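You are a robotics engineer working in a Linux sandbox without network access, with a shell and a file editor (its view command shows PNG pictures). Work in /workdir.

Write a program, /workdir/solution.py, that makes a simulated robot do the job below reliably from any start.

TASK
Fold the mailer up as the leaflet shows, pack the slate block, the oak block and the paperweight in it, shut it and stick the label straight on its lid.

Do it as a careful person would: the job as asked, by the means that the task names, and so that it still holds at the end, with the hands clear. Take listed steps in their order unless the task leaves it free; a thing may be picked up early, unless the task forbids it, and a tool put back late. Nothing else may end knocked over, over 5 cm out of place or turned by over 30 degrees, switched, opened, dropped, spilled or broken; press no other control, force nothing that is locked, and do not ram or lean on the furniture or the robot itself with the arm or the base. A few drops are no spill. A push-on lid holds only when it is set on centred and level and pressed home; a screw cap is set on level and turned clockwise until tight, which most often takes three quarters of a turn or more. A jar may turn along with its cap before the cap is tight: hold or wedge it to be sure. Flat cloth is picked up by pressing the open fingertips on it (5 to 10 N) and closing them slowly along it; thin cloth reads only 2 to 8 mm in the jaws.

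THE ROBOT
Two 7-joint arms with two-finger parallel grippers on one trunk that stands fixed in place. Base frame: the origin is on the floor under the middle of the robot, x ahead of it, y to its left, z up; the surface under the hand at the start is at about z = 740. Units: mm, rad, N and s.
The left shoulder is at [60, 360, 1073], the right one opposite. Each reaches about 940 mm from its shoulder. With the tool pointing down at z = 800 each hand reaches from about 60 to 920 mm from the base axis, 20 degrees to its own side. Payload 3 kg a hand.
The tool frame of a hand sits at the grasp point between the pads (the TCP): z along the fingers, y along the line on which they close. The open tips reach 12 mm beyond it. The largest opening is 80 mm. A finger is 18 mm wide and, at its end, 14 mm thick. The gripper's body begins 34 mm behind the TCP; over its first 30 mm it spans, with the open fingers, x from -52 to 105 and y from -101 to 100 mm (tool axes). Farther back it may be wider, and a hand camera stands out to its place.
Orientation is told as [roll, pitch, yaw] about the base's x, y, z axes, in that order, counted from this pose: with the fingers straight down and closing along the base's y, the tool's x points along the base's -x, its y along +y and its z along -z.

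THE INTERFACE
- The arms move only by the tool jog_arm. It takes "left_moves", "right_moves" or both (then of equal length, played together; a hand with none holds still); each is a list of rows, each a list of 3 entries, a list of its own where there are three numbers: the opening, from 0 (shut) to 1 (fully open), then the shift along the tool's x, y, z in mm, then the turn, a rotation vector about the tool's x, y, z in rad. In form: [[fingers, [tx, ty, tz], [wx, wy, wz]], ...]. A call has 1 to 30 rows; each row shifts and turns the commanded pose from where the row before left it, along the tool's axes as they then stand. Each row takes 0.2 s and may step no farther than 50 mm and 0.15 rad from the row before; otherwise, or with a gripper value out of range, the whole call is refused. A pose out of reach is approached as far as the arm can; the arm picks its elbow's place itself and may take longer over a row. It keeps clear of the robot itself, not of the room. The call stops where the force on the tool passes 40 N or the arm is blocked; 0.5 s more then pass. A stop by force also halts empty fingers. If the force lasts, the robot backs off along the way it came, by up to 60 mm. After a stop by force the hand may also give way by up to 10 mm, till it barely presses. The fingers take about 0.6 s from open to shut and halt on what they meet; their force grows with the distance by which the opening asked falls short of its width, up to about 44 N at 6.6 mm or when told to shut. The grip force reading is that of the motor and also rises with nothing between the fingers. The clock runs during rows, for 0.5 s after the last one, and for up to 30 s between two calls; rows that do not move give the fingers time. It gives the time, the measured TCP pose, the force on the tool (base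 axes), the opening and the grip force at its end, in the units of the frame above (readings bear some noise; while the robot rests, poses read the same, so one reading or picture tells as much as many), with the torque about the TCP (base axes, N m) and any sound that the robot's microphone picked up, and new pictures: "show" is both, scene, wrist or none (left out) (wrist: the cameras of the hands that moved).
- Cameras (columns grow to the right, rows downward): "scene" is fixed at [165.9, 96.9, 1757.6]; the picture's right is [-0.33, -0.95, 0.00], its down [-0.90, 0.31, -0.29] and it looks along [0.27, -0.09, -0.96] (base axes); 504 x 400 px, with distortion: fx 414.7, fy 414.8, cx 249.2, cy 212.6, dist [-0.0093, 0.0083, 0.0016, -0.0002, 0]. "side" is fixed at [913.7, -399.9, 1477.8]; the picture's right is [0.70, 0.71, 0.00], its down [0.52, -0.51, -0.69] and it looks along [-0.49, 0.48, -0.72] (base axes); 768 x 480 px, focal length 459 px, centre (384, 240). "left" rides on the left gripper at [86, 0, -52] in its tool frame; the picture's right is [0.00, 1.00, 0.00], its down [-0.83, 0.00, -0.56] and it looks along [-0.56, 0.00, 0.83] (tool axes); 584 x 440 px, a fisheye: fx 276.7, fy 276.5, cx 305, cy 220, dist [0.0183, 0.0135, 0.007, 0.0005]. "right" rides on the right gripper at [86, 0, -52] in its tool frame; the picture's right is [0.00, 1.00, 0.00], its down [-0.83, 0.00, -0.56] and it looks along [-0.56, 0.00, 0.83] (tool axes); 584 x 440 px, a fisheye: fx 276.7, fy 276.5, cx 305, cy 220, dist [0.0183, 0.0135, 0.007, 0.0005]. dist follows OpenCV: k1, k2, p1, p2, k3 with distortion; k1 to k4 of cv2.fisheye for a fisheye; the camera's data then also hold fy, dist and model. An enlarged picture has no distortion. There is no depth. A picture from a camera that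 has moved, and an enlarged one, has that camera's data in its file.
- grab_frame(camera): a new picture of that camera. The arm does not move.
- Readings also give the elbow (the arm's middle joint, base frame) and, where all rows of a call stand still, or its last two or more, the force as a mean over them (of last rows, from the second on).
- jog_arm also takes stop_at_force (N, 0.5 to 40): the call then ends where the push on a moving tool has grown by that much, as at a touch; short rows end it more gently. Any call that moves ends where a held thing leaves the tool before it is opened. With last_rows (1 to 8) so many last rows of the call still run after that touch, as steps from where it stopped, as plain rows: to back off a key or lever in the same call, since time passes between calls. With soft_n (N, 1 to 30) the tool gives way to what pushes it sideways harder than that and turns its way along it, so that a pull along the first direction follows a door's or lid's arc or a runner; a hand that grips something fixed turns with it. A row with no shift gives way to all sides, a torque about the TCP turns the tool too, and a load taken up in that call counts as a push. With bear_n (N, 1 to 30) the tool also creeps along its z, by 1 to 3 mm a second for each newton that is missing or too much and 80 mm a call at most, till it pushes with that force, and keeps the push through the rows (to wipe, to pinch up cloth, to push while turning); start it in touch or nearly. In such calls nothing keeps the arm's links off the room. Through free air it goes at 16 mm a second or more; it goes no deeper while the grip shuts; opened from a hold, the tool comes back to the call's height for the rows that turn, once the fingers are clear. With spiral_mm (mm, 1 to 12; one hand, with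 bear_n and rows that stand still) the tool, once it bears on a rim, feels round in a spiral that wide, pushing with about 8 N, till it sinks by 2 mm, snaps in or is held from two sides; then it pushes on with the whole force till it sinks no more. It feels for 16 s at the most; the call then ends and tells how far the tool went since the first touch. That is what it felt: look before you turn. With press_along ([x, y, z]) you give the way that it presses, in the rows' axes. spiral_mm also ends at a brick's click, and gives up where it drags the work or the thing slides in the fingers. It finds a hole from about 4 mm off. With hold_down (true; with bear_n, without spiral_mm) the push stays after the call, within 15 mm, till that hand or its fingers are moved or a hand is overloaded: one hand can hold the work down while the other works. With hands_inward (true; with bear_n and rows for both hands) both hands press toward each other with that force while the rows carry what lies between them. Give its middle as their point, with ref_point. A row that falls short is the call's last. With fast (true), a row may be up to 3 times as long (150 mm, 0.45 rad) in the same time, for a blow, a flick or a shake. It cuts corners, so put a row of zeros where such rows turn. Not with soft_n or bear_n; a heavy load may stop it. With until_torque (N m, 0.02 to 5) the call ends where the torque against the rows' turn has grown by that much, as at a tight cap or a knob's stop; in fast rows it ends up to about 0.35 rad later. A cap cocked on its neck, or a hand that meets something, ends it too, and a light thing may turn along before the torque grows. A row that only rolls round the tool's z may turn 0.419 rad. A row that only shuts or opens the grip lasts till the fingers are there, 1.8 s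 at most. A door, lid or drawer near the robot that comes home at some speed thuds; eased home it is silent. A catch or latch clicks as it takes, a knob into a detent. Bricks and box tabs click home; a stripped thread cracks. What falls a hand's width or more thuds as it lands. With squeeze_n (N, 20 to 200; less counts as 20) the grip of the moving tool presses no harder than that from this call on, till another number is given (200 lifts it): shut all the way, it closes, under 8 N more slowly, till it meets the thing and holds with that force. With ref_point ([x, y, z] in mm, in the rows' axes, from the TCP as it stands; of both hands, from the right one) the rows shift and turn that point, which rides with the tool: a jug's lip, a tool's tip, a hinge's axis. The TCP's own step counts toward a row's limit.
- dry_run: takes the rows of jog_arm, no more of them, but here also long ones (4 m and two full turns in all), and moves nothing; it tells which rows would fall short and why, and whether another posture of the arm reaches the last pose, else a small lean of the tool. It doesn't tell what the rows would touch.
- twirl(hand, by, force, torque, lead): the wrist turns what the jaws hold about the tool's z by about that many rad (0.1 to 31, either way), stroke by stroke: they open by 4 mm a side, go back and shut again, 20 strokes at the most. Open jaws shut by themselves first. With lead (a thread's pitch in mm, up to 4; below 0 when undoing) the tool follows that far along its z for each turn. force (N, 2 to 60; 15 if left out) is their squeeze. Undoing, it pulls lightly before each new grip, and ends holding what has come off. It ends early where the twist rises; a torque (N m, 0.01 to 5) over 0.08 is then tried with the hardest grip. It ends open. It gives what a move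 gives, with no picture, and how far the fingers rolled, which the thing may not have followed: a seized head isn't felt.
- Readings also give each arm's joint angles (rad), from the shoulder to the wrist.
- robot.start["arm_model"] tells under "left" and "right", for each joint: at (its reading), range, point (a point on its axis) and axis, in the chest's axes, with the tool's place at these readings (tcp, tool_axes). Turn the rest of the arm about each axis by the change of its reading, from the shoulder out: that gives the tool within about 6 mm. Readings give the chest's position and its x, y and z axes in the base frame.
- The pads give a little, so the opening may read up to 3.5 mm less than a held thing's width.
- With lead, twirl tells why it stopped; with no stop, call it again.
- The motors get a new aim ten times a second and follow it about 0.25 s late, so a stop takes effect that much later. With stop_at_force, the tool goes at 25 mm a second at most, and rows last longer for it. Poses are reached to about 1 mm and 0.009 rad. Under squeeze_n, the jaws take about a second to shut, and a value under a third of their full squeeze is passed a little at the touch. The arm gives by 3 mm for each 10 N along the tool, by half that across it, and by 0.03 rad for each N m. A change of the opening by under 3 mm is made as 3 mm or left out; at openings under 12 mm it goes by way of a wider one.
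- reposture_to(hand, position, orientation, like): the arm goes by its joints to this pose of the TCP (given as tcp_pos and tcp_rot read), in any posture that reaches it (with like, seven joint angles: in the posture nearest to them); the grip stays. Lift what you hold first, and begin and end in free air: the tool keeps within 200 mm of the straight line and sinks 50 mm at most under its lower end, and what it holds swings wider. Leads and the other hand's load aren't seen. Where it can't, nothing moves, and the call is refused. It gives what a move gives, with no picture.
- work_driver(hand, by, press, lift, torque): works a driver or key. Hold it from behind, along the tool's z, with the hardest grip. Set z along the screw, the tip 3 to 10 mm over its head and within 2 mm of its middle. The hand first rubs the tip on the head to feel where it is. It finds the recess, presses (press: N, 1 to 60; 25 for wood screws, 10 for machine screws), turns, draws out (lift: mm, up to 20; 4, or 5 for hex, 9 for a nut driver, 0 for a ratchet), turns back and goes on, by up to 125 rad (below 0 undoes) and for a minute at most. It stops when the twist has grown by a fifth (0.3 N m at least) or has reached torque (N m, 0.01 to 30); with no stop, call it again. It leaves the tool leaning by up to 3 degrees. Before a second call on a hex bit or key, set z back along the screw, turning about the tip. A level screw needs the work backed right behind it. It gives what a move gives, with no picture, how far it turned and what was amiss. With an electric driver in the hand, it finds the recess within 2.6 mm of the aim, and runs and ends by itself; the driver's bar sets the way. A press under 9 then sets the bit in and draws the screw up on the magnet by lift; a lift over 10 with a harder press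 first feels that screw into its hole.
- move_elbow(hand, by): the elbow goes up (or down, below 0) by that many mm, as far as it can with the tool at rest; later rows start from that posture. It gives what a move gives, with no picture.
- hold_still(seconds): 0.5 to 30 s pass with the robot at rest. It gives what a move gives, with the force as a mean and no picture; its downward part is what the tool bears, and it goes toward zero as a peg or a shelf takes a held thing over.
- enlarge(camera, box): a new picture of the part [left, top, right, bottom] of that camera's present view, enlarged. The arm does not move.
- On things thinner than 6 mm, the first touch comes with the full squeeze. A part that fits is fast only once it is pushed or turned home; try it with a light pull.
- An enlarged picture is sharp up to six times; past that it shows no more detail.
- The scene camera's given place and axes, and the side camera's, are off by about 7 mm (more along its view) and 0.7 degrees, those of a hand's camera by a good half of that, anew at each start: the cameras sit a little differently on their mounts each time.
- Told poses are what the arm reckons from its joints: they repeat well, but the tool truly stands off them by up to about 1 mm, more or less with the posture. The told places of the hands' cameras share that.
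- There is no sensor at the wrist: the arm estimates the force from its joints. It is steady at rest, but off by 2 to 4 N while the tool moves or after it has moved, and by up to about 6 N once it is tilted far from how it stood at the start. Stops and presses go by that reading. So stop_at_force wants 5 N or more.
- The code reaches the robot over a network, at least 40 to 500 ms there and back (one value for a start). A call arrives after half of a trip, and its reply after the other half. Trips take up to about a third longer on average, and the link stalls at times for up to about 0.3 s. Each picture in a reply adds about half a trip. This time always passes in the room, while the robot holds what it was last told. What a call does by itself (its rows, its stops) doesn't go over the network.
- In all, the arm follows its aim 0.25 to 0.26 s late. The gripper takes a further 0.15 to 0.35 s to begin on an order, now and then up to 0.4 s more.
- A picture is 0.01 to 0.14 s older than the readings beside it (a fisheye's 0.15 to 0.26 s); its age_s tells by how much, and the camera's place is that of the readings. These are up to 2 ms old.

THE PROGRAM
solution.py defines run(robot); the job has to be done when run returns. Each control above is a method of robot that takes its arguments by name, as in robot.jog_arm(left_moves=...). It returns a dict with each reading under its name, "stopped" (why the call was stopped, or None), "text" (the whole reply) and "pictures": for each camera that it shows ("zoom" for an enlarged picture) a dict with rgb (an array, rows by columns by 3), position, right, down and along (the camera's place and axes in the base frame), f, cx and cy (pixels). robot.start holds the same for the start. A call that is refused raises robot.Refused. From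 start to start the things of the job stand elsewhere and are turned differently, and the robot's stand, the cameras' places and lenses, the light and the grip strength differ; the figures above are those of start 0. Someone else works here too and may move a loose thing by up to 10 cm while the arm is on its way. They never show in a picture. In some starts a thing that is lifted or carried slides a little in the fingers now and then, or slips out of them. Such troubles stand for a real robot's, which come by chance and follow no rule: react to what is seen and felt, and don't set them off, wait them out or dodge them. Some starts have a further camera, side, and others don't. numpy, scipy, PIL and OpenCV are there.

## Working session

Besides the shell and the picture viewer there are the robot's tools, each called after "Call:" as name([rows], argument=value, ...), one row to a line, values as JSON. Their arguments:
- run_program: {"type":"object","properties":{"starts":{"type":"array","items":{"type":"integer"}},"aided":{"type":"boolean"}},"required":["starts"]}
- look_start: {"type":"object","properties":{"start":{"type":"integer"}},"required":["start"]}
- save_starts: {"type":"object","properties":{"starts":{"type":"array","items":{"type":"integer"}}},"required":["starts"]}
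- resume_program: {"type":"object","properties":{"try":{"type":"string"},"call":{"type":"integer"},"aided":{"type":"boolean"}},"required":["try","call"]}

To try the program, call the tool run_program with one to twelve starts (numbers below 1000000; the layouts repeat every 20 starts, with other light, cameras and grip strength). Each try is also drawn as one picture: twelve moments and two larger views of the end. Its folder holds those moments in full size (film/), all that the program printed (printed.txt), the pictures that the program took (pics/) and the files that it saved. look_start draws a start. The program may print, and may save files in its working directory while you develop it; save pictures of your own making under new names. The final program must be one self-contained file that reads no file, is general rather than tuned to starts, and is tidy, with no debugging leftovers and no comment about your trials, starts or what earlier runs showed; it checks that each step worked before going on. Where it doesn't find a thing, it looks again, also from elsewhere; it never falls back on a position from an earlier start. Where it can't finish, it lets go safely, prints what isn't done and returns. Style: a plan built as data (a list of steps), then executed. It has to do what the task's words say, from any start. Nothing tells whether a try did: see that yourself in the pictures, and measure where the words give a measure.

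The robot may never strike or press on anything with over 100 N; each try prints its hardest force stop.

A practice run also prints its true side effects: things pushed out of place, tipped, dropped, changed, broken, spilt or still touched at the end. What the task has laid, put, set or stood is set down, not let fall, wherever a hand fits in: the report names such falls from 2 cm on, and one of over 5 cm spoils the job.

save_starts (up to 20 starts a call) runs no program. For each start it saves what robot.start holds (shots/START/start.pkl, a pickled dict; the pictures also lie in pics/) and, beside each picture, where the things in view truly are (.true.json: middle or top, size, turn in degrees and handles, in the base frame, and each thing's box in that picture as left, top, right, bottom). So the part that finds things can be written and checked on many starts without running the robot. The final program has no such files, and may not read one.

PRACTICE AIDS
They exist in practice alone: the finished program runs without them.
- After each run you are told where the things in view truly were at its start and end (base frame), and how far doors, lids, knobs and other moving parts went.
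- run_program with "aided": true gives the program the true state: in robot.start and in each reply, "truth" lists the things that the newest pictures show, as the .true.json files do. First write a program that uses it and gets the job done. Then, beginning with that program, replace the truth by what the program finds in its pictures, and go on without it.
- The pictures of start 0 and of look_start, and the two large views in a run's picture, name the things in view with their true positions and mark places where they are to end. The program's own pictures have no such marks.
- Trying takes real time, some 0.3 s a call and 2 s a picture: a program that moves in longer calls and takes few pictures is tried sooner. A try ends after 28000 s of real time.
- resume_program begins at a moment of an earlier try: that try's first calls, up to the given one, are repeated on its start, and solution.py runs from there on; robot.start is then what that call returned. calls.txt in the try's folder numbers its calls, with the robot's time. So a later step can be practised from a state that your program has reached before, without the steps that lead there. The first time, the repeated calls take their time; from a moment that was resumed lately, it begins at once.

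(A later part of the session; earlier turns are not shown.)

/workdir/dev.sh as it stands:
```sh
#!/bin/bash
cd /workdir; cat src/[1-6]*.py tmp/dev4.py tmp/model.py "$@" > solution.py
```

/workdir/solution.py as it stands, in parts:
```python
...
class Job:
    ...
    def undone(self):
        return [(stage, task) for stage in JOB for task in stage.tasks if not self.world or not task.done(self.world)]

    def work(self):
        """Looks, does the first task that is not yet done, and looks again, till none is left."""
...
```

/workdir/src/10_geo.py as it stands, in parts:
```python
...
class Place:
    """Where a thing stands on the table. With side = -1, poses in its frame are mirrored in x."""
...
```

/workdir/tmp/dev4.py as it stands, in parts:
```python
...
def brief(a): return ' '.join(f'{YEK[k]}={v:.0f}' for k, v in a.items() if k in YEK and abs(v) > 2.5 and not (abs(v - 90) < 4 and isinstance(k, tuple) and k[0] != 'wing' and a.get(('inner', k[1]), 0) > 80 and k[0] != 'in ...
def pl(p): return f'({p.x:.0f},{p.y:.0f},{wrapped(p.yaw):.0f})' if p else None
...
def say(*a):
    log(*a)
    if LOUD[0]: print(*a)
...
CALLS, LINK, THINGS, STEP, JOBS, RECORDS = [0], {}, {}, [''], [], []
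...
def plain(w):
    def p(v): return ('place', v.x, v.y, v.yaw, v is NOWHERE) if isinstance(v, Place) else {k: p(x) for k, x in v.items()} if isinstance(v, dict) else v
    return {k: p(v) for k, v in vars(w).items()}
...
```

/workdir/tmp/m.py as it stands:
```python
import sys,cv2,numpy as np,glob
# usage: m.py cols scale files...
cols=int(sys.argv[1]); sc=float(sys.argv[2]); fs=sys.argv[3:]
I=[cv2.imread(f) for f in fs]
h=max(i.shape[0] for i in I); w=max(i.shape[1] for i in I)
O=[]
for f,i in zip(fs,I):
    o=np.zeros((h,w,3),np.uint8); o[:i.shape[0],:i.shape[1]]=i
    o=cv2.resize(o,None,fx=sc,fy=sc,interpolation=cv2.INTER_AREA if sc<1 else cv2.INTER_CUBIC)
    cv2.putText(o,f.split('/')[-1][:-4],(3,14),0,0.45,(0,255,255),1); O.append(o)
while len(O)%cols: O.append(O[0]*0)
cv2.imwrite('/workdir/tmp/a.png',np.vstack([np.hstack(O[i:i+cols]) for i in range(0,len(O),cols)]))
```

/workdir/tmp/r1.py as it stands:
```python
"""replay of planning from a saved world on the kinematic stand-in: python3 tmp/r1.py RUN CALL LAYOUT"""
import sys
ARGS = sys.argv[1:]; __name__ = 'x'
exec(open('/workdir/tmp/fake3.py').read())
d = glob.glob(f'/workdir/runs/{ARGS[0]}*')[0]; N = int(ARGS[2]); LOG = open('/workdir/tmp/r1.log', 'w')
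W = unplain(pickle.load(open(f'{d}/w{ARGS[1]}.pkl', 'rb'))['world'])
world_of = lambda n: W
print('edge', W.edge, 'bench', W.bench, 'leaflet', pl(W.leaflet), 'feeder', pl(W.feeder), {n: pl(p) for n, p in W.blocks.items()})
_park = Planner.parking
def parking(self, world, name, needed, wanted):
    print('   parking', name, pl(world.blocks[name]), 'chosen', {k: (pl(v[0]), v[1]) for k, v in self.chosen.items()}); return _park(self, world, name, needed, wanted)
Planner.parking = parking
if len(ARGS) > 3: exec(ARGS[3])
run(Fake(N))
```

```bash
cd /workdir && cat src/60_job.py && cat tmp/fake3.py && ls runs/11[23]_start2{29,49,69,09}/*.pkl 2>/dev/null | tr '\n' ' '
```

```text
# ================================================================ carrying plans out

class Job:
    ATTEMPTS = 7

    def __init__(self, robot):
        self.arms = Arms(robot)
        self.linkages = {hand: Linkage(robot.start, hand) for hand in HANDS}
        self.planner, self.eyes = Planner(self.arms, self.linkages), Eyes(self.arms, self.linkages)
        self.world, self.frame, self.posture, self.put_backs, self.missed = None, BASE, None, {}, NOWHERE
        self.offset, self.tare = ({hand: np.zeros(3) for hand in HANDS} for _ in range(2))
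        self.swivel = {hand: np.eye(3) for hand in HANDS}   # like the offset, it corrects a hand's poses till its next Reach

    def undone(self):
        return [(stage, task) for stage in JOB for task in stage.tasks if not self.world or not task.done(self.world)]

    def work(self):
        """Looks, does the first task that is not yet done, and looks again, till none is left."""
        self.world, attempts, fewest = self.eyes.survey(self), Counter(), np.inf
        while self.undone():
            before, (stage, task), fewest = self.world, self.undone()[0], min(fewest, len(self.undone()))
            plan = self.planner.next_plan(before, stage)
            if not plan or plan.margin < -30:
                raise Setback(f'found no safe way to {task.name}')
            attempts[fewest, task.name, plan.name] += 1
            if attempts[fewest, task.name, plan.name] > self.ATTEMPTS:
                raise Setback(f'could not {plan.name}')
            try:
                self.execute(plan.steps, plan.postures)
            except Setback as setback:
                if self.world is not plan.outcome and not isinstance(setback, Mishap):
                    self.planner.distrust(plan, before)
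                self.let_go()
            self.go_to_lookouts(self.world)
            self.world = self.eyes.look(self, self.world, before if self.world is plan.outcome else plan.outcome)

    def execute(self, steps, postures=None):
        self.put_backs, self.arms.heard = {}, ''
        for index, step in enumerate(steps):
            self.posture = postures.get(index) if postures else None
            getattr(self, type(step).__name__.lower())(*step)

    def let_go(self):
        """Draws the empty hands back, sets down what the others hold, and draws them back too."""
        def withdraw(hand):
            clear = self.arms.aim[hand]
            if not (self.world and self.world.carries_label(hand)):
                clear = opened(clear, max(clear[2], min(self.arms.width(hand) + 14, FULL)))
            for pose, speed in ((clear, 5), (backed(clear, 60), 10), (raised_to(backed(clear, 60), HIGH), 25)):
                self.arms.go({hand: [pose]}, speed)

        put_backs = self.put_backs
        for hand in sorted(HANDS, key=self.arms.holds):
            for attempt in range(4):
                with suppress(Setback):
                    if hand in put_backs and self.arms.holds(hand) and attempt < 2:
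                        (self.frame, steps), self.offset[hand] = put_backs[hand], np.zeros(3)
                        self.execute(steps)
                    if self.arms.aim[hand][0][2] < TABLE + HIGH - 1:
                        withdraw(hand)
                    break

    def go_to_lookouts(self, world, roll=0):
        """A hand that cannot get to its lookout stays where it is."""
        for hand in HANDS:
            pose, (position, axes, _) = lookout(hand, world.mailer, roll), self.arms.aim[hand]
            if np.linalg.norm(position - BASE.points(pose[0])) > 20 or abs(axes - pose[1]).max() > .3:
                steps = [Within(BASE), Reach(hand, opened(pose, 0) if world.carries_label(hand) else pose, HIGH)]
                postures = Rehearsal(steps, self.arms.aim).choose(self.linkages, self.arms.joints(), world.fixtures(), cKDTree([Z]))[1]
                with suppress(Setback):
                    self.execute(steps if postures else [], postures)

    # ------------------------------------------------------------ one method for each kind of step

    def within(self, place):
        self.frame = place

    def aloof(self, place, _load):
        self.frame = place

    def reach(self, hand, pose, height):
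        goal, now = self.frame.pose(pose), self.arms.aim[hand]
        self.offset[hand], self.swivel[hand] = np.zeros(3), np.eye(3)
        if now[0][2] < TABLE + height - 1:
            self.arms.go({hand: [raised_to(now, height)]})
        start = raised_to(now, height), self.arms.joints()[hand]
        stops = [(self.linkages[hand].tool_pose(posture), posture) for posture in self.linkages[hand].stations(start[1], self.posture)]
        for before, stop in zip([start, *stops], [*stops, (raised_to(goal, height), self.posture)]):
            try:
                self.arms.swing(hand, *stop)
            except Setback:
                self.arms.swing(hand, *before)
                raise
        if goal[0][2] < TABLE + height - 1 or abs(goal[2] - now[2]) > 1:
            easing = [shifted(goal, z=z) for z in (60, 35, 15, 0) if z == 0 or goal[0][2] + z < TABLE + height]
            self.arms.go({hand: [raised_to(goal, height), *easing]})

    def move(self, paths, speed, options=()):
        return self.arms.go({hand: [self.frame.pose((p + self.offset[hand], self.swivel[hand] @ R, opening)) for p, R, opening in path]
                             for hand, path in paths.items()}, speed, **dict(options))

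    def touch(self, hand, pose):
        self.tare[hand] = self.push(hand)
        if not self.move({hand: [shifted(pose, z=-8)]}, 2.5, {'stop_at_force': 5}):
            raise Setback(f'the {hand} hand felt nothing under it')
        self.offset[hand][2] = self.frame.local(self.arms.pose(hand)[0])[2] - pose[0][2]

    def press(self, hand, force):
        for _ in range(4):
            lack = force - (self.push(hand) - self.tare[hand])
            if abs(lack).max() > 2.5:
                step = self.frame.axes @ np.clip(lack / (5, 5, 3), -5, 5)
                self.arms.go({hand: [shifted(self.arms.aim[hand], *step)]}, 2)

    def wait(self, seconds):
        self.arms.call('hold_still', seconds=seconds)

    def call(self, function):
        function(self)

    def putback(self, hand, steps):
        self.put_backs[hand] = self.frame, steps

    def expect(self, world):
        self.world = world

    # ------------------------------------------------------------ for the steps that sense

    def push(self, hand):
        return self.arms.push(hand) @ self.frame.axes

    def glance_at_block(self, hand, name):
        """Looks at the block from just above it, and aims at where it is now.
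        If it was missed from here before and then found in the same place, it is merely hidden from this hand."""
        seen = self.eyes.block_under(hand, name, self.frame) or (self.frame if self.frame.distance(self.missed) < 8 else None)
        self.missed = NOWHERE if seen else self.frame
        self.world = replace(self.world, blocks={**self.world.blocks, name: seen or NOWHERE})
        if not seen or seen.distance(self.frame) > 12 or abs(self.frame.turn_to(seen)) > 12:
            raise Mishap(f'the {name} is not where it was')
        self.frame = seen

    def glance_at_label(self, hand):
        seen = self.eyes.label_under(hand, self.frame)
        if not seen or seen.distance(self.frame) > 20 or abs(self.frame.turn_to(seen)) > 10:
            self.world = replace(self.world, feeder=NOWHERE)
            raise Mishap('the label is not where it was')
        self.frame = seen.seen_from(self.frame.side)

    def check_feeder(self, hand):
        if self.eyes.label_under(hand, self.frame):
            raise Setback('the label stayed on the feeder')


def run(robot):
    job = Job(robot)
    try:
        job.work()
    except Setback as setback:
        job.let_go()
        print(f'Stopped: {setback}. Not done:', ', '.join(task.name for _, task in job.undone()))
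"""kinematic stand-in for checks of planning: python3 tmp/fake3.py layouts..."""
import sys, glob, os
sys.path.insert(0, '/workdir'); os.chdir('/workdir/tmp')
import vis0
exec(''.join(open(f).read() for f in sorted(glob.glob('/workdir/src/[1-6]*.py'))) + open('/workdir/tmp/dev4.py').read().replace("pickle.dump(dict(world","(dict(world").replace(", open(f'w{CALLS[0]}.pkl', 'wb'))",')') + open('/workdir/tmp/model.py').read() + open('/workdir/tmp/layouts.py').read())
class Fake:
    class Refused(Exception): pass
    def __init__(s, n):
        s.start = vis0.load(n); s.r = dict(s.start); s.K = {h: Linkage(s.start, h) for h in HANDS}; s.r['text'] = ''; s.r['stopped'] = None
    def put(s, h, q, p, R):
        s.r[h + '_joint angles'] = q; s.r[h + '_tcp_pos'] = p; s.r[h + '_tcp_rot'] = Rotation.from_matrix(R @ DOWN).as_euler('xyz')
    def jog_arm(s, **kw):
        s.r['stopped'] = None
        for h in HANDS:
            p, R = vec(*s.r[h + '_tcp_pos']), Rotation.from_euler('xyz', s.r[h + '_tcp_rot']).as_matrix() @ DOWN; q = vec(*s.r[h + '_joint angles'])
            for o, d, w in kw.get(h + '_moves', []):
                assert np.linalg.norm(d) <= 50 and np.linalg.norm(w) <= .15
                p = p + R @ d; R = R @ Rotation.from_rotvec(w).as_matrix(); q = s.K[h].follow(q[None], p, R)[0][0]; s.r['t'] += .2 / sum(k.endswith('moves') for k in kw)
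            s.put(h, q, p, R)
        s.r['t'] += .7; return dict(s.r)
    def reposture_to(s, hand, position, orientation, like):
        s.r['stopped'] = None; s.r['t'] += 3
        s.put(hand, vec(*like), vec(*position), Rotation.from_euler('xyz', orientation).as_matrix() @ DOWN); return dict(s.r)
    def hold_still(s, seconds): s.r['t'] += seconds; return dict(s.r)
def world_of(n):
    T = vis0.truth(n)
    return World(place_of(T['mailer']), dict.fromkeys(HINGES, 0.), {b: place_of(T[b]) for b in BLOCKS}, place_of(T['label']), EDGE[n], BENCH.get(n, -355), Place(*LEAF[n], lean=27))
class Eyes:
    def __init__(s, *a): s.errors = 0
    def survey(s, job): job.world = world_of(N); job.go_to_lookouts(job.world); return job.world
    def look(s, job, likely, other): return likely
Arms.call = _call; THINGS = type('D', (dict,), {'update': lambda *a: 0})(); LOUD[0] = True
Job.call = lambda s, f: None
Job.press = lambda s, *a: None
Job.touch = lambda s, h, p: s.move({h: [p]}, 5)
if __name__ == '__main__':
    for N in map(int, sys.argv[1:]):
        LOG = open(f'/workdir/tmp/fake_{N}.log', 'w'); print('--- layout', N); run(Fake(N))
runs/112_start209/looks.pkl runs/112_start209/w101.pkl runs/112_start209/w123.pkl runs/112_start209/w139.pkl runs/112_start209/w183.pkl runs/112_start209/w203.pkl runs/112_start209/w21.pkl runs/112_start209/w219.pkl runs/112_start209/w257.pkl runs/112_start209/w280.pkl runs/112_start209/w318.pkl runs/112_start209/w335.pkl runs/112_start209/w372.pkl runs/112_start209/w398.pkl runs/112_start209/w429.pkl runs/112_start209/w444.pkl runs/112_start209/w465.pkl runs/112_start209/w480.pkl runs/112_start209/w502.pkl runs/112_start209/w51.pkl runs/112_start209/w512.pkl runs/112_start209/w522.pkl runs/112_start209/w532.pkl runs/112_start209/w546.pkl runs/112_start209/w566.pkl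 runs/112_start209/w576.pkl runs/112_start209/w586.pkl runs/112_start209/w596.pkl runs/112_start209/w606.pkl runs/112_start209/w81.pkl runs/112_start229/looks.pkl runs/112_start229/w102.pkl runs/112_start229/w130.pkl runs/112_start229/w151.pkl runs/112_start229/w167.pkl runs/112_start229/w210.pkl runs/112_start229/w22.pkl runs/112_start229/w235.pkl runs/112_start229/w258.pkl runs/112_start229/w280.pkl runs/112_start229/w290.pkl runs/112_start229/w300.pkl runs/112_start229/w320.pkl runs/112_start229/w358.pkl runs/112_start229/w384.pkl runs/112_start229/w427.pkl runs/112_start229/w461.pkl runs/112_start229/w476.pkl runs/112_start229/w507.pkl runs/112_start229/w52.pkl runs/112_start229/w523.pkl runs/112_start229/w551.pkl runs/112_start229/w578.pkl runs/112_start229/w606.pkl runs/112_start229/w633.pkl runs/112_start229/w657.pkl runs/112_start229/w82.pkl runs/113_start249/looks.pkl runs/113_start249/w108.pkl runs/113_start249/w129.pkl runs/113_start249/w149.pkl runs/113_start249/w165.pkl runs/113_start249/w208.pkl runs/113_start249/w22.pkl runs/113_start249/w228.pkl runs/113_start249/w266.pkl runs/113_start249/w295.pkl runs/113_start249/w313.pkl runs/113_start249/w336.pkl runs/113_start249/w375.pkl runs/113_start249/w389.pkl runs/113_start249/w426.pkl runs/113_start249/w452.pkl runs/113_start249/w483.pkl runs/113_start249/w497.pkl runs/113_start249/w518.pkl runs/113_start249/w52.pkl runs/113_start249/w539.pkl runs/113_start249/w561.pkl runs/113_start249/w588.pkl runs/113_start249/w609.pkl runs/113_start249/w635.pkl runs/113_start249/w659.pkl runs/113_start249/w674.pkl runs/113_start249/w717.pkl runs/113_start249/w81.pkl runs/113_start269/looks.pkl runs/113_start269/w102.pkl runs/113_start269/w123.pkl runs/113_start269/w139.pkl runs/113_start269/w185.pkl runs/113_start269/w205.pkl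 runs/113_start269/w22.pkl runs/113_start269/w221.pkl runs/113_start269/w259.pkl runs/113_start269/w282.pkl runs/113_start269/w323.pkl runs/113_start269/w340.pkl runs/113_start269/w377.pkl runs/113_start269/w403.pkl runs/113_start269/w437.pkl runs/113_start269/w456.pkl runs/113_start269/w474.pkl runs/113_start269/w497.pkl runs/113_start269/w518.pkl runs/113_start269/w52.pkl runs/113_start269/w540.pkl runs/113_start269/w566.pkl runs/113_start269/w587.pkl runs/113_start269/w613.pkl runs/113_start269/w637.pkl runs/113_start269/w652.pkl runs/113_start269/w694.pkl runs/113_start269/w81.pkl 
```

```bash
cd /workdir && python3 tmp/m.py 3 1 runs/120_start329/pics/{253_scene,300_scene,324_scene,301_left,325_left,326_right}.png; tail -75 runs/120_start329/calls.txt | cut -c1-150
```

```text
211 417.6 s jog_arm
212 419.1 s jog_arm
213 420.8 s jog_arm
214 422.7 s reposture_to
215 424.6 s reposture_to
216 426.0 s jog_arm
217 426.1 s grab_frame
218 426.3 s grab_frame
219 426.5 s grab_frame
220 431.7 s reposture_to
221 434.0 s reposture_to
222 435.8 s jog_arm
223 437.4 s jog_arm
224 438.8 s jog_arm
225 441.2 s jog_arm
226 443.0 s reposture_to
227 444.7 s reposture_to
228 446.4 s jog_arm
229 447.8 s jog_arm
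230 450.0 s jog_arm
231 451.4 s jog_arm
232 453.0 s jog_arm
233 453.8 s jog_arm
234 456.0 s reposture_to
235 458.1 s reposture_to
236 459.8 s jog_arm
237 461.0 s jog_arm
238 462.6 s jog_arm
239 463.8 s jog_arm
240 464.6 s jog_arm
241 468.0 s jog_arm
242 470.1 s jog_arm
243 471.9 s jog_arm
244 473.1 s jog_arm
245 475.7 s reposture_to
246 478.2 s reposture_to
247 480.2 s jog_arm
248 481.8 s jog_arm
249 483.0 s jog_arm
250 488.2 s jog_arm
251 489.6 s jog_arm
252 498.2 s hold_still
253 502.3 s jog_arm
254 503.9 s jog_arm
255 506.5 s jog_arm
256 508.5 s reposture_to
257 509.9 s jog_arm
258 510.9 s jog_arm
259 512.8 s reposture_to
260 514.8 s reposture_to
261 514.9 s grab_frame
262 515.1 s grab_frame
263 515.3 s grab_frame
264 547.5 s reposture_to
265 549.7 s reposture_to
266 551.8 s reposture_to
267 553.8 s jog_arm
268 553.9 s grab_frame
269 555.6 s jog_arm
270 557.8 s jog_arm
271 559.5 s jog_arm
272 563.1 s jog_arm
273 566.0 s jog_arm
274 571.8 s jog_arm
275 572.8 s jog_arm
276 574.6 s jog_arm
277 575.5 s jog_arm
278 576.7 s jog_arm
279 577.9 s jog_arm
280 579.7 s jog_arm
281 582.0 s reposture_to
282 584.2 s reposture_to
283 584.3 s grab_frame
284 584.5 s grab_frame
285 584.7 s grab_frame
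```

View /workdir/tmp/a.png

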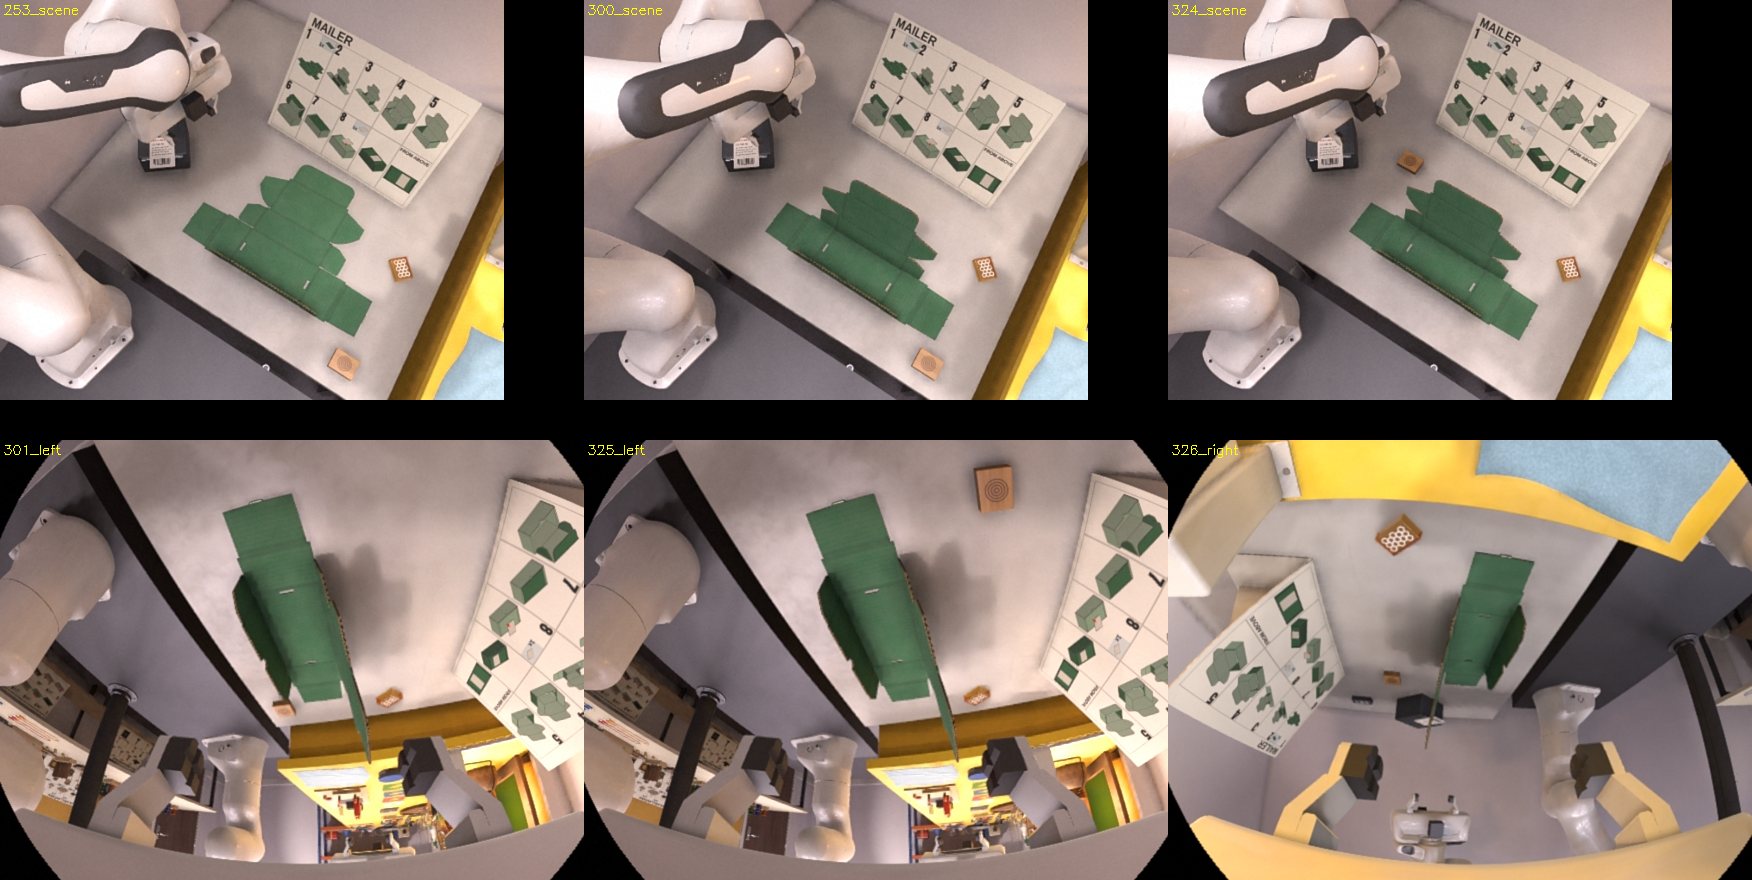

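```bash
cd /workdir && export OMP_NUM_THREADS=1 && nproc && cat tmp/dev4.py && cat tmp/mk.py && python3 tmp/r2.py 113_start269 259 9 "print(W)"; python3 tmp/r2.py 113_start249 266 9 "print(W.angles)"; grep '>' runs/113_start269/log.txt | head -30;  grep '>' runs/113_start249/log.txt | head -30
```

```text
1


# ---------------------------------------------------------------- development harness (logging only; the truth is never used to act)
np.set_printoptions(precision=1, suppress=True, linewidth=200)
import time, pickle
def things(r):
    t = r.get('truth') or []
    if isinstance(t, dict): t = t['things']
    return {x['name']: x for x in t}
def place_of(t): return Place(*t['centre'][:2], t['yaw'])
SHORT = {'left':'l','right':'r','front':'F','back':'B','wall':'','ear':'e','outer':'O','inner':'I','top':'T','lid':'L','wing':'w','tuck':'K','flap':'','mailer':''}
KEY = {'F': 'front', 'B': 'back', 'L': 'lid', 'K': 'tuck'}
for c, s in (('r', 1), ('l', -1)):
    KEY.update({c + 'Fe': ('front ear', s), c + 'Be': ('back ear', s), c + 'O': ('outer', s), c + 'T': ('rim', s), c + 'I': ('inner', s), c + 'Lw': ('wing', s)})
YEK = {v: k for k, v in KEY.items()}
def short(r): return {''.join(SHORT.get(w, w) for w in n.split()): x['now'] for n, x in things(r).items() if 'now' in x and n.startswith('mailer')}
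def brief(a): return ' '.join(f'{YEK[k]}={v:.0f}' for k, v in a.items() if k in YEK and abs(v) > 2.5 and not (abs(v - 90) < 4 and isinstance(k, tuple) and k[0] != 'wing' and a.get(('inner', k[1]), 0) > 80 and k[0] != 'inner'))
def pl(p): return f'({p.x:.0f},{p.y:.0f},{wrapped(p.yaw):.0f})' if p else None
LOG = open('log.txt', 'w')
def log(*a): print(*a, file=LOG, flush=True)
LOUD = [False]
def say(*a):
    log(*a)
    if LOUD[0]: print(*a)
_call = Arms.call
CALLS, LINK, THINGS, STEP, JOBS, RECORDS = [0], {}, {}, [''], [], []
def call(self, name, **kw):
    before = self.joints(); poses = {h: self.pose(h) for h in HANDS}; CALLS[0] += 1; began = time.time()
    try: _call(self, name, **kw)
    except Setback as e: log(f'  {CALLS[0]} {STEP[0]} REFUSED {e}'); raise
    THINGS.update(things(self.last))
    if name == 'grab_frame': return
    for h in HANDS:
        q = np.array(kw['like']) if kw.get('hand') == h and 'like' in kw else None
        if kw.get(h + '_moves') and not self.last['stopped']:
            (p, R), q = poses[h], before[h]
            for o, d, w in kw[h + '_moves']:
                p = p + R @ d; R = R @ Rotation.from_rotvec(w).as_matrix(); q = LINK[h].follow(q[None], p, R)[0][0]
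        if q is not None and abs(q - self.joints()[h]).max() > .3:
            log(f"   DEVIATES {CALLS[0]} {name} {h} from {before[h].round(2).tolist()} model {q.round(2).tolist()} real {self.joints()[h].round(2).tolist()}")
    notes = [l for l in self.last['text'].split('\n') if not l.startswith(('t:', 'left_', 'right_', 'chest', 'stopped in', 'left joints', 'right joints', 'truth', 'picture', 'stops so far')) and l.strip()]
    m = things(self.last).get('mailer'); w = JOBS[0].world; ref = place_of(THINGS['mailer']) if 'mailer' in THINGS else w.mailer if w else BASE
    log(f"  {CALLS[0]} {STEP[0]} {name[:4]} t={self.last['t']:.0f} " + (f"SLOW{time.time() - began:.0f} " if time.time() - began > 8 else '') + (f"[{brief({KEY[k]: v for k, v in short(self.last).items()})}] m{np.round(m['centre']).astype(int).tolist()},{m['yaw']:.0f},{m['tilt']} " if m else '')
        + ' '.join(f"{h[0]}{np.round(self.push(h)).astype(int).tolist()}w{self.width(h):.0f}" + (f"@{ref.local(self.pose(h)[0]).round(1).tolist()}" if kw.get(h + '_moves') else '') for h in HANDS).replace(', ', ',') + (' NOTE ' + ' / '.join(notes)[:200] if notes else ''))
Arms.call = call
def execute(self, steps, postures=None):
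    self.put_backs, self.arms.heard = {}, ''
    for index, step in enumerate(steps):
        self.posture = postures.get(index) if postures else None; STEP[0] = f'{index}{type(step).__name__[0]}'
        try: getattr(self, type(step).__name__.lower())(*step)
        except Setback as e:
            say(f'   SETBACK call {CALLS[0]} step {STEP[0]}: {str(e)[:150]}'); raise
Job.execute = execute
_rehearse, _next = Planner.rehearse, Planner.next_plan
WAYS = {}
def rehearse(self, world, task, way, at_least):
    plan = _rehearse(self, world, task, way, at_least); WAYS[id(plan.steps)] = ','.join(str(v)[:1] if isinstance(v, str) else str(v) for v in way.values()); WAYS['n'] = WAYS.get('n', 0) + 1; return plan
def next_plan(self, world, stage, stuck=()):
    if stuck: say("   STUCK", stuck); return _next(self, world, stage, stuck)
    pickle.dump(dict(world=plain(world), errors=JOBS[0].eyes.errors), open(f'w{CALLS[0]}.pkl', 'wb'))
    t = time.process_time(); WAYS.clear(); plan = _next(self, world, stage)
    if plan:
        to = pl(plan.outcome.mailer) if plan.name.startswith('slide') else [pl(p) for n, p in plan.outcome.blocks.items() if n in plan.name] if 'aside' in plan.name else ''
        err = ''
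        if 'mailer' in THINGS:
            T = place_of(THINGS['mailer']); d = T.local(world.mailer.origin)[:2]
            if np.hypot(*d) > 2 or abs(T.turn_to(world.mailer)) > 1.2: err = f' ERR{d.round(1).tolist()},{T.turn_to(world.mailer):.1f}'
        say(f"{CALLS[0]} t={self.arms.last['t']:.0f} {pl(world.mailer)}{err} [{brief(world.angles)}] > {plan.name} {to} {WAYS[id(plan.steps)]} m={plan.margin:.0f} ({WAYS['n']}r {time.process_time() - t:.0f}s)")
        if plan.margin < 14:
            class J: arms, linkages = self.arms, self.linkages
            for line in explain(J, plan.steps, plan.postures, world.fixtures(), cKDTree(world.mailer.points(mailer_points(world.angles)))): log('      ', line)
            log('       hands vs boxes', [round(float(clearance(plan.reach, [b]))) for b in world.fixtures()])
    return plan
Planner.rehearse, Planner.next_plan = rehearse, next_plan
def plain(w):
    def p(v): return ('place', v.x, v.y, v.yaw, v is NOWHERE) if isinstance(v, Place) else {k: p(x) for k, x in v.items()} if isinstance(v, dict) else v
    return {k: p(v) for k, v in vars(w).items()}
def unplain(d):
    def p(v): return (NOWHERE if v[4] else Place(*v[1:4])) if isinstance(v, tuple) and v[:1] == ('place',) else {k: p(x) for k, x in v.items()} if isinstance(v, dict) else v
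    w = World(**p(d)); w.leaflet = Place(w.leaflet.x, w.leaflet.y, w.leaflet.yaw, lean=LEAFLET_LEAN); return w
_views, _interpret, _look = Eyes.views, interpret, Eyes.look
def views(self, cameras=CAMERAS):
    pics = {}
    out = []
    for c in cameras:
        out += _views(self, [c]); p = dict(self.arms.last['pictures'][c]); p.pop('rgb', None); p['call'] = CALLS[0]; pics[c] = p
    RECORDS.append(dict(tag='views', pics=pics, joints=self.arms.joints(), widths={h: self.arms.width(h) for h in HANDS}, things=dict(THINGS), errors=dict(self.errors), step=STEP[0], frame=(JOBS[0].frame.x, JOBS[0].frame.y, JOBS[0].frame.yaw)))
    pickle.dump(RECORDS, open('looks.pkl', 'wb'))
    return out
def interpret(views, likely, other, strict):
    RECORDS[-1].update(likely=plain(likely), other=plain(other), count=len(views)); pickle.dump(RECORDS, open('looks.pkl', 'wb'))
    try: w = _interpret(views, likely, other, strict)
    except Setback as e: say(f'   SETBACK look {len(RECORDS) - 1}: {e}'); raise
    log(f'   look {len(RECORDS) - 1}', {n[0]: pl(p) for n, p in w.blocks.items()}, 'feeder', pl(w.feeder), f'filled {w.filled:.0f}', 'label', pl(w.label), {n[0]: pl(place_of(THINGS[n])) for n in (*BLOCKS, 'label') if n in THINGS} or '')
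    return w
Eyes.views = views
def noted(name):
    f = getattr(Eyes, name)
    def g(self, *a):
        seen = f(self, *a); n = a[1] if len(a) > 2 else 'label'
        log(f'   {name} {len(RECORDS) - 1}', pl(a[-1]), '->', pl(seen), pl(place_of(THINGS[n])) if n in THINGS else ''); return seen
    setattr(Eyes, name, g)
noted('block_under'); noted('label_under')
_init = Job.__init__
def init(self, robot):
    if 'arm_model' not in robot.start: robot.start['arm_model'] = pickle.loads(MODEL)
    _init(self, robot); LINK.update(self.linkages); THINGS.update(things(robot.start)); JOBS[:] = [self]
Job.__init__ = init
_hanging = Eyes.hanging_label
def hanging(self, *a):
    s = _hanging(self, *a); say("   hanging", s and (round(s[0], 1), np.round(Rotation.from_matrix(s[1]).as_rotvec(degrees=True), 1))); return s
Eyes.hanging_label = hanging
"""python3 tmp/mk.py RUN CALL [snippet]: dev build whose restore(robot) gives a Job with the world saved at that call"""
import sys,os,glob
run,call=sys.argv[1:3]
d=glob.glob(f'/workdir/runs/{run}*')[0]
s=f"\nSAVED = pickle.loads({open(f'{d}/w{call}.pkl','rb').read()!r})\n"+f'''
def restore(robot):
    job = Job(robot); LOUD[0] = True; CALLS[0] = {call}
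    job.world = unplain(SAVED['world']); job.eyes.errors.update(SAVED['errors']); job.eyes.survey = lambda j: j.world
    return job
def do(job, steps, after=None):
    t = Task('t', None, lambda world: steps, [{{}}], replace); p = _rehearse(job.planner, job.world, t, {{}}, -300); say('margin', p.margin)
    for i, step in enumerate(steps):
        job.posture = p.postures.get(i); STEP[0] = f'{{i}}{{type(step).__name__[0]}}'
        getattr(job, type(step).__name__.lower())(*step)
        if after: after(i, step)
def run(robot):
    job = restore(robot)
    if 'STOP' in globals():
        undone = job.undone
        job.undone = lambda: [u for u in undone()] if any(t.name == STOP for _, t in undone()) else []
    try: job.work()
    except Setback as e: say('STOPPED', e)
'''
s+=''.join(open(f).read() if os.path.exists(f) else f+'\n' for f in sys.argv[3:])
open('/workdir/tmp/_snip.py','w').write(s); os.system('/workdir/dev.sh tmp/_snip.py')
mailer (475,139,-78) edge 200.0 bench -255.0 leaflet (688,100,-96) feeder (449,459,-52) {'slate block': '(280,-170,0)', 'oak block': '(680,455,90)', 'paperweight': '(580,330,0)'}
World(mailer=<x.Place object at 0x7fd37fd68b90>, angles={'front': 82, 'back': np.float64(62.704992558524744), 'lid': np.float64(0.22301636216540227), 'tuck': np.float64(0.25716416315389823), ('front ear', 1): 87, ('back ear', 1): 87, ('outer', 1): np.float64(0.11731818582190563), ('rim', 1): np.float64(-0.17877431996298856), ('inner', 1): np.float64(-0.2002372755148065), ('wing', 1): np.float64(0.27548058040665824), ('front ear', -1): np.float64(-0.600530265366609), ('back ear', -1): np.float64(-0.9400527178525281), ('outer', -1): np.float64(0.23087143681229533), ('rim', -1): np.float64(-0.10894761808708267), ('inner', -1): np.float64(-0.12719002180247163), ('wing',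 -1): np.float64(0.5242502355589499)}, blocks={'slate block': <x.Place object at 0x7fd37aae3230>, 'oak block': <x.Place object at 0x7fd36ac7b6f0>, 'paperweight': <x.Place object at 0x7fd380167d10>}, feeder=<x.Place object at 0x7fd37fd605a0>, edge=np.float64(200.0), bench=np.float64(-255.0), leaflet=<x.Place object at 0x7fd37abcea50>, latched=(), filled=np.float32(193.93332), peeled=None, label=None, pressed=False)
mailer (473,140,-101) edge 200.0 bench -255.0 leaflet (693,100,-96) feeder (449,458,-52) {'slate block': '(680,505,90)', 'oak block': '(280,-170,90)', 'paperweight': '(513,-164,42)'}
{'front': 82, 'back': np.float64(64.39403420883865), 'lid': np.float64(3.833154498439796), 'tuck': np.float64(1.4611966325044443), ('front ear', 1): 87, ('back ear', 1): 87, ('outer', 1): np.float64(-0.12302331814595938), ('rim', 1): np.float64(0.15912859965208598), ('inner', 1): np.float64(0.1516627061430995), ('wing', 1): np.float64(0.1932601279035066), ('front ear', -1): np.float64(-0.5039034555474154), ('back ear', -1): np.float64(-0.34380012018989936), ('outer', -1): np.float64(0.37554860553270875), ('rim', -1): np.float64(0.09530371865512806), ('inner', -1): np.float64(0.07018696452723999), ('wing', -1): np.float64(-0.060640020927890254)}
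22 t=32 (356,194,-97) [] > loosen the front wall  1,l,r,0 m=25 (1r 0s)
52 t=114 (356,195,-97) [F=15] > raise the front wall  1,l,r,0,1 m=25 (1r 0s)
81 t=175 (356,194,-97) [F=82] > move the slate block aside ['(280,-170,0)'] l,90,60.0,0 m=15 (121r 13s)
   block_under 6 (605,-1,45) -> (606,-1,45) (605,-1,-135)
102 t=220 (357,194,-97) [F=82] > move the oak block aside ['(680,455,90)'] l,0,60.0,0 m=16 (15r 3s)
   block_under 8 (421,-135,94) -> (422,-136,94) (422,-136,94)
123 t=260 (357,194,-97) [F=82] > slide the mailer (370,95,-90) -1,l m=25 (2r 2s)
139 t=286 (370,95,-90) [F=82] > raise the back wall  1,l,r m=17 (2r 1s)
185 t=377 (365,96,-91) [F=82 B=79] > move the paperweight aside ['(580,330,0)'] l,0,300.0,0 m=18 (136r 37s)
   block_under 12 (513,-164,42) -> (513,-164,42) (514,-164,42)
205 t=444 (365,96,-91) [F=82 B=79] > slide the mailer (475,140,-78) -1,l m=3 (4r 2s)
221 t=472 (475,139,-78) [F=82 B=77] > fold the right ears in  1,l,r m=10 (3r 2s)
259 t=548 (475,139,-78) [F=82 B=63 rFe=87 rBe=87] > raise the right side  1,l,r m=5 (4r 2s)
282 t=592 (475,138,-78) [F=82 B=64 rFe=87 rBe=87 rO=38] > roll the right side in  1,l,r m=23 (2r 1s)
323 t=668 (474,137,-78) [F=89 B=89 rI=90] > slide the mailer (460,100,-78) -1,l m=25 (51r 18s)
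340 t=712 (461,100,-78) [F=89 B=89 rI=90] > fold the left ears in  -1,r,l m=11 (3r 2s)
377 t=786 (461,100,-78) [F=89 B=89 rI=90 lFe=87 lBe=87] > raise the left side  -1,r,l m=25 (4r 2s)
403 t=836 (461,100,-78) [F=89 B=89 rI=90 lFe=87 lBe=87 lO=37] > roll the left side in  -1,r,l m=23 (2r 1s)
437 t=898 (462,100,-78) [F=89 B=89 rI=90 lI=90] > move the slate block aside ['(305,-145,0)'] l,90,60.0,0 m=24 (29r 2s)
   block_under 22 (280,-170,0) -> (281,-169,0) (280,-168,-180)
456 t=926 (462,101,-78) [F=89 B=89 rI=90 lI=90] > slide the mailer (490,70,-90) -1,l m=25 (988r 111s)
474 t=982 (490,70,-90) [F=89 B=89 rI=90 lI=90] > pack the slate block  l,180,60.0 m=15 (48r 10s)
   block_under 25 (305,-145,0) -> (306,-145,0) (305,-145,-180)
497 t=1031 (490,70,-90) [F=89 B=89 rI=90 lI=90] > pack the oak block  l,0,140.0 m=11 (22r 10s)
   block_under 27 (680,455,90) -> (682,454,89) (681,455,90)
518 t=1082 (490,70,-90) [F=89 B=89 rI=90 lI=90] > pack the paperweight  l,0,60.0 m=14 (30r 11s)
   block_under 29 (580,330,0) -> (580,331,-0) (580,330,0)
540 t=1134 (490,70,-90) [F=89 B=89 rI=90 lI=90] > crease the tuck  1,r,l m=25 (16r 8s)
566 t=1200 (489,70,-90) [F=89 B=89 K=39 rI=90 lI=90] > crease the lid  1,l m=24 (14r 5s)
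587 t=1250 (492,70,-90) [F=89 B=89 L=36 K=41 rI=90 lI=90] > crease the left wing  -1,r,l m=10 (1r 1s)
22 t=38 (357,194,-98) [] > loosen the front wall  1,l,r,0 m=25 (1r 0s)
52 t=125 (357,195,-97) [F=15] > raise the front wall  1,l,r,0,1 m=25 (1r 0s)
81 t=186 (400,193,-87) [F=52] > raise the front wall  1,l,r,0,1 m=25 (1r 0s)
108 t=251 (401,193,-86) [F=82] > move the slate block aside ['(680,505,90)'] l,90,60.0,0 m=17 (36r 10s)
   block_under 7 (606,-2,45) -> (607,-3,45) (605,-1,-135)
129 t=300 (401,192,-86) [F=82] > move the oak block aside ['(280,-170,90)'] l,0,60.0,0 m=24 (6r 2s)
   block_under 9 (421,-135,93) -> (422,-138,94) (422,-136,94)
149 t=338 (401,192,-86) [F=82] > slide the mailer (370,95,-90) -1,l m=25 (2r 1s)
165 t=369 (370,96,-90) [F=82] > raise the back wall  1,l,r m=15 (2r 1s)
208 t=469 (365,98,-90) [F=82 B=79 L=7] > slide the mailer (475,140,-102) -1,l m=23 (190r 55s)
228 t=533 (473,140,-102) [F=82 B=77 L=6] > fold the right ears in  1,l,r m=18 (1r 1s)
266 t=618 (473,140,-101) [F=82 B=64 L=4 rFe=87 rBe=87] > move the paperweight aside ['(380,-145,0)'] r,0,60.0,0 m=23 (52r 17s)
   block_under 15 (513,-164,42) -> (512,-164,41) (514,-164,42)
295 t=683 (473,140,-101) [F=82 B=65 L=4 rFe=87 rBe=87] > slide the mailer (475,140,-78) -1,r m=25 (3r 1s)
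313 t=718 (475,140,-78) [F=82 B=66 L=3 rFe=87 rBe=87] > raise the right side  1,l,r m=5 (2r 1s)
336 t=767 (476,141,-78) [F=82 B=67 rFe=87 rBe=87 rO=38] > roll the right side in  1,l,r m=25 (2r 1s)
375 t=849 (473,141,-78) [F=89 B=89 rI=90] > slide the mailer (460,100,-78) -1,r m=25 (50r 23s)
389 t=897 (461,99,-78) [F=89 B=89 rI=90] > fold the left ears in  -1,r,l m=12 (3r 2s)
426 t=981 (462,99,-78) [F=89 B=89 rI=90 lFe=87 lBe=87] > raise the left side  -1,r,l m=22 (4r 2s)
452 t=1038 (462,100,-78) [F=89 B=89 rI=90 lFe=87 lBe=87 lO=38] > roll the left side in  -1,r,l m=24 (2r 1s)
483 t=1104 (463,100,-79) [F=89 B=89 rI=90 lI=90] > slide the mailer (490,70,-90) -1,r m=25 (906r 143s)
497 t=1157 (490,70,-90) [F=89 B=89 rI=90 lI=90] > pack the slate block  l,0,140.0 m=7 (47r 10s)
   block_under 25 (680,505,90) -> (679,504,90) (678,505,-90)
518 t=1212 (489,72,-90) [F=89 B=89 rI=90 lI=90] > pack the oak block  l,0,140.0 m=5 (44r 12s)
   block_under 27 (280,-170,90) -> (280,-169,90) (280,-167,90)
539 t=1269 (489,72,-90) [F=89 B=89 rI=90 lI=90] > pack the paperweight  r,180,60.0 m=9 (30r 13s)
   block_under 29 (380,-145,0) -> (381,-146,-0) (382,-146,0)
561 t=1332 (489,70,-90) [F=89 B=89 rI=90 lI=90] > crease the tuck  1,r,l m=25 (16r 6s)
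588 t=1403 (489,71,-90) [F=89 B=89 K=49 rI=90 lI=90] > crease the lid  1,l m=24 (14r 6s)
609 t=1458 (490,71,-90) [F=89 B=89 L=36 K=45 rI=90 lI=90] > crease the left wing  -1,r,l m=1 (1r 1s)
```

```bash
cd /workdir && export OMP_NUM_THREADS=1 && cat > tmp/s329.py <<'EOF'
W = replace(W, mailer=Place(363, 91, -91), blocks={'slate block': Place(686, 499, 90), 'oak block': Place(280, -145, 90), 'paperweight': Place(514, -164, 42)})
EOF
(timeout 280 python3 tmp/r1.py 113_start249 208 9 "$(cat tmp/s329.py)" 2>&1 | cut -c1-220 | head -20)
```

```text
(no output)
```

```bash
cd /workdir && cat tmp/r1.log | grep -v '^  [0-9]' | cut -c1-200 | head -30
```

```text
0 t=14 (363,91,-91) [F=82 B=79 L=7] > move the oak block aside ['(255,-170,-180)'] l,270,60.0,0 m=18 (262r 37s)
0 t=42 (363,91,-91) [F=82 B=79 L=7] > slide the mailer (475,140,-102) -1,l m=24 (2r 1s)
0 t=80 (475,140,-102) [F=82 B=79 L=7] > fold the right ears in  1,l,r m=18 (1r 0s)
0 t=153 (475,140,-102) [F=82 B=64 L=7 rFe=87 rBe=87] > move the paperweight aside ['(380,-145,0)'] r,0,60.0,0 m=23 (51r 10s)
0 t=205 (475,140,-102) [F=82 B=64 L=7 rFe=87 rBe=87] > slide the mailer (475,140,-78) -1,r m=25 (3r 1s)
0 t=236 (475,140,-78) [F=82 B=64 L=7 rFe=87 rBe=87] > raise the right side  1,l,r m=5 (2r 1s)
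       left1 {'q4': 24, 'other': 5} q=[-0.6, -1.1, 0.9, 2.8, 1.2, 1.3, -1.8]
       right7 {'other': 5, 'sv': 22} q=[-0.9, -0.2, 1.2, 2.3, 1.0, 1.1, -0.5]
       hands vs boxes [195, 39, 10, 119, 125, 126, 433]
0 t=280 (475,140,-78) [F=82 B=64 L=7 rFe=87 rBe=87 rO=38] > roll the right side in  1,l,r m=25 (2r 1s)
0 t=336 (475,140,-78) [F=89 B=89 L=7 rI=90] > slide the mailer (460,100,-78) -1,r m=25 (52r 12s)
0 t=355 (460,100,-78) [F=89 B=89 L=7 rI=90] > fold the left ears in  -1,r,l m=11 (3r 1s)
       hands vs boxes [114, 162, 118, 158, 11, 73, 440]
0 t=425 (460,100,-78) [F=89 B=89 L=7 rI=90 lFe=87 lBe=87] > raise the left side  -1,r,l m=25 (4r 1s)
0 t=478 (460,100,-78) [F=89 B=89 L=7 rI=90 lFe=87 lBe=87 lO=38] > roll the left side in  -1,r,l m=21 (2r 1s)
0 t=536 (460,100,-78) [F=89 B=89 L=7 rI=90 lI=90] > move the oak block aside ['(280,-145,-180)'] l,270,60.0,0 m=24 (38r 2s)
0 t=559 (460,100,-78) [F=89 B=89 L=7 rI=90 lI=90] > slide the mailer (430,190,-90) 1,l m=25 (2382r 153s)
0 t=578 (430,190,-90) [F=89 B=89 L=7 rI=90 lI=90] > pack the slate block  l,0,140.0 m=-2 (4r 1s)
       left1 {'q4': 2, 'cloud': 1, 'strain': 3, 'sv': 18} q=[-0.6, 0.3, 0.4, 1.7, -0.1, 1.1, -1.7]
       hands vs boxes [23, 400, 435, 122, 25, 161, 446]
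```

```bash
cd /workdir && cat > tmp/_snip.py <<'EOF'

def run(robot):
    job = Job(robot); undone = job.undone
    job.undone = lambda: undone() if any(t.name == 'raise the back wall' for _, t in undone()) else []
    try: job.work()
    except Setback as e: say('STOPPED', e)
    W = job.world
    pickle.dump(dict(world=plain(W), errors=job.eyes.errors), open(f'w{CALLS[0]}.pkl', 'wb'))
    print(CALLS[0], 'mailer', pl(W.mailer), brief(W.angles), 'edge', W.edge, 'bench', W.bench, 'leaflet', pl(W.leaflet), 'feeder', pl(W.feeder), {n: pl(p) for n, p in W.blocks.items()})
EOF
./dev.sh tmp/_snip.py
```

```text
(no output)
```

Call:
run_program(starts=[329], aided=true)

```text
start 329: the program ran to its end; ended at 350 s after 188 calls; force stops 0; side effects: none; picture: runs/121_start329/film.png
truly, at the start (base frame, mm): mailer middle [356.0, 194.0, 741.0], turned -97.0 degrees; slate block middle [605.0, -1.0, 748.0], turned -135.0 degrees; mailer inside top [360.0, 193.0, 743.0], turned -97.0 degrees; oak block middle [422.0, -135.0, 748.0], turned 94.0 degrees; paperweight middle [514.0, -164.0, 749.0], turned 42.0 degrees; label middle [448.0, 459.0, 815.0], turned -52.0 degrees; mailer left back ear middle [453.0, 295.0, 741.0], turned to 0.0 degrees (shut 90.0, open 0.0); mailer left wall top middle [377.0, 356.0, 741.0], turned to -0.0 degrees (shut 90.0, open 0.0); mailer left outer wall middle [372.0, 320.0, 741.0], turned to -0.0 degrees (shut 90.0, open 0.0); mailer left inner wall middle [381.0, 392.0, 741.0], turned to -0.0 degrees (shut 90.0, open 0.0); label feeder middle [480.0, 484.0, 777.0], turned -52.0 degrees; mailer left lid wing middle [536.0, 278.0, 741.0], turned to 0.0 degrees (shut 90.0, open 0.0); mailer left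 front ear middle [288.0, 316.0, 741.0], turned to -0.0 degrees (shut 90.0, open 0.0); mailer back wall middle [441.0, 183.0, 741.0], turned to -0.0 degrees (shut 90.0, open 0.0); mailer lid middle [523.0, 172.0, 741.0], turned to -0.0 degrees (shut 90.0, open 0.0); mailer front wall middle [272.0, 204.0, 741.0], turned to 0.0 degrees (shut 90.0, open 0.0)
truly, at the end (base frame, mm): mailer middle [366.0, 97.0, 741.0], turned -90.0 degrees; slate block middle [682.0, 504.0, 748.0], turned -90.0 degrees; mailer inside top [370.0, 97.0, 743.0], turned -90.0 degrees; oak block middle [260.0, -143.0, 748.0], turned 90.0 degrees; paperweight middle [514.0, -164.0, 749.0], turned 42.0 degrees; label middle [448.0, 459.0, 815.0], turned -52.0 degrees; silver polish tin lid middle [505.0, -400.0, 879.0], turned -90.0 degrees; silver polish tin middle [505.0, -400.0, 870.0], turned -90.0 degrees; mailer left lid wing middle [440.0, 203.0, 856.0], turned to 0.1 degrees (shut 90.0, open 0.0); polishing cloth middle [335.0, -404.0, 861.0], its own corners [[236.0, -297.0, 861.0], [225.0, -491.0, 861.0], [422.0, -504.0, 862.0], [433.0, -310.0, 862.0]], 100% lying open; mailer tuck flap middle [452.0, 97.0, 935.0], turned to 1.4 degrees (shut 90.0, open 0.0); mailer lid middle [439.0, 97.0, 856.0], turned to 1.3 degrees (shut 90.0, open 0.0); mailer left back ear middle [425.0, 209.0, 773.0], turned to -1.2 degrees (shut 90.0, open 0.0); mailer left inner wall middle [367.0, 297.0, 742.0], turned to 0.5 degrees (shut 90.0, open 0.0); mailer left front ear middle [311.0, 210.0, 773.0], turned to -0.8 degrees (shut 90.0, open 0.0); mailer left wall top middle [367.0, 261.0, 742.0], turned to -0.5 degrees (shut 90.0, open 0.0)
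truly, parts that move: mailer left back ear turns from 90 (shut) to 0 (open) degrees: 0 at the start, -3.6 to 0 on the way, -1.2 at the end; mailer left wall top turns from 90 (shut) to 0 (open) degrees: -0 at the start, -0.6 to -0 on the way, -0.5 at the end; mailer left outer wall turns from 90 (shut) to 0 (open) degrees: -0 at the start, -0 to 0.1 on the way, 0.1 at the end; mailer left inner wall turns from 90 (shut) to 0 (open) degrees: -0 at the start, -0 to 0.7 on the way, 0.5 at the end; mailer left lid wing turns from 90 (shut) to 0 (open) degrees: 0 at the start, 0 to 0.1 on the way, 0.1 at the end; mailer left front ear turns from 90 (shut) to 0 (open) degrees: -0 at the start, -12.3 to -0 on the way, -0.8 at the end; mailer back wall turns from 90 (shut) to 0 (open) degrees: -0 at the start, -0.2 to 78.8 on the way, 78.7 at the end; mailer lid turns from 90 (shut) to 0 (open) degrees: -0 at the start, -0 to 12.4 on the way, 1.3 at the end
188 mailer (368,97,-90) F=82 B=78 edge 205.0 bench -255.0 leaflet (693,100,-93) feeder (448,458,-52) {'slate block': '(685,505,90)', 'oak block': '(260,-145,90)', 'paperweight': '(516,-164,43)'}
```

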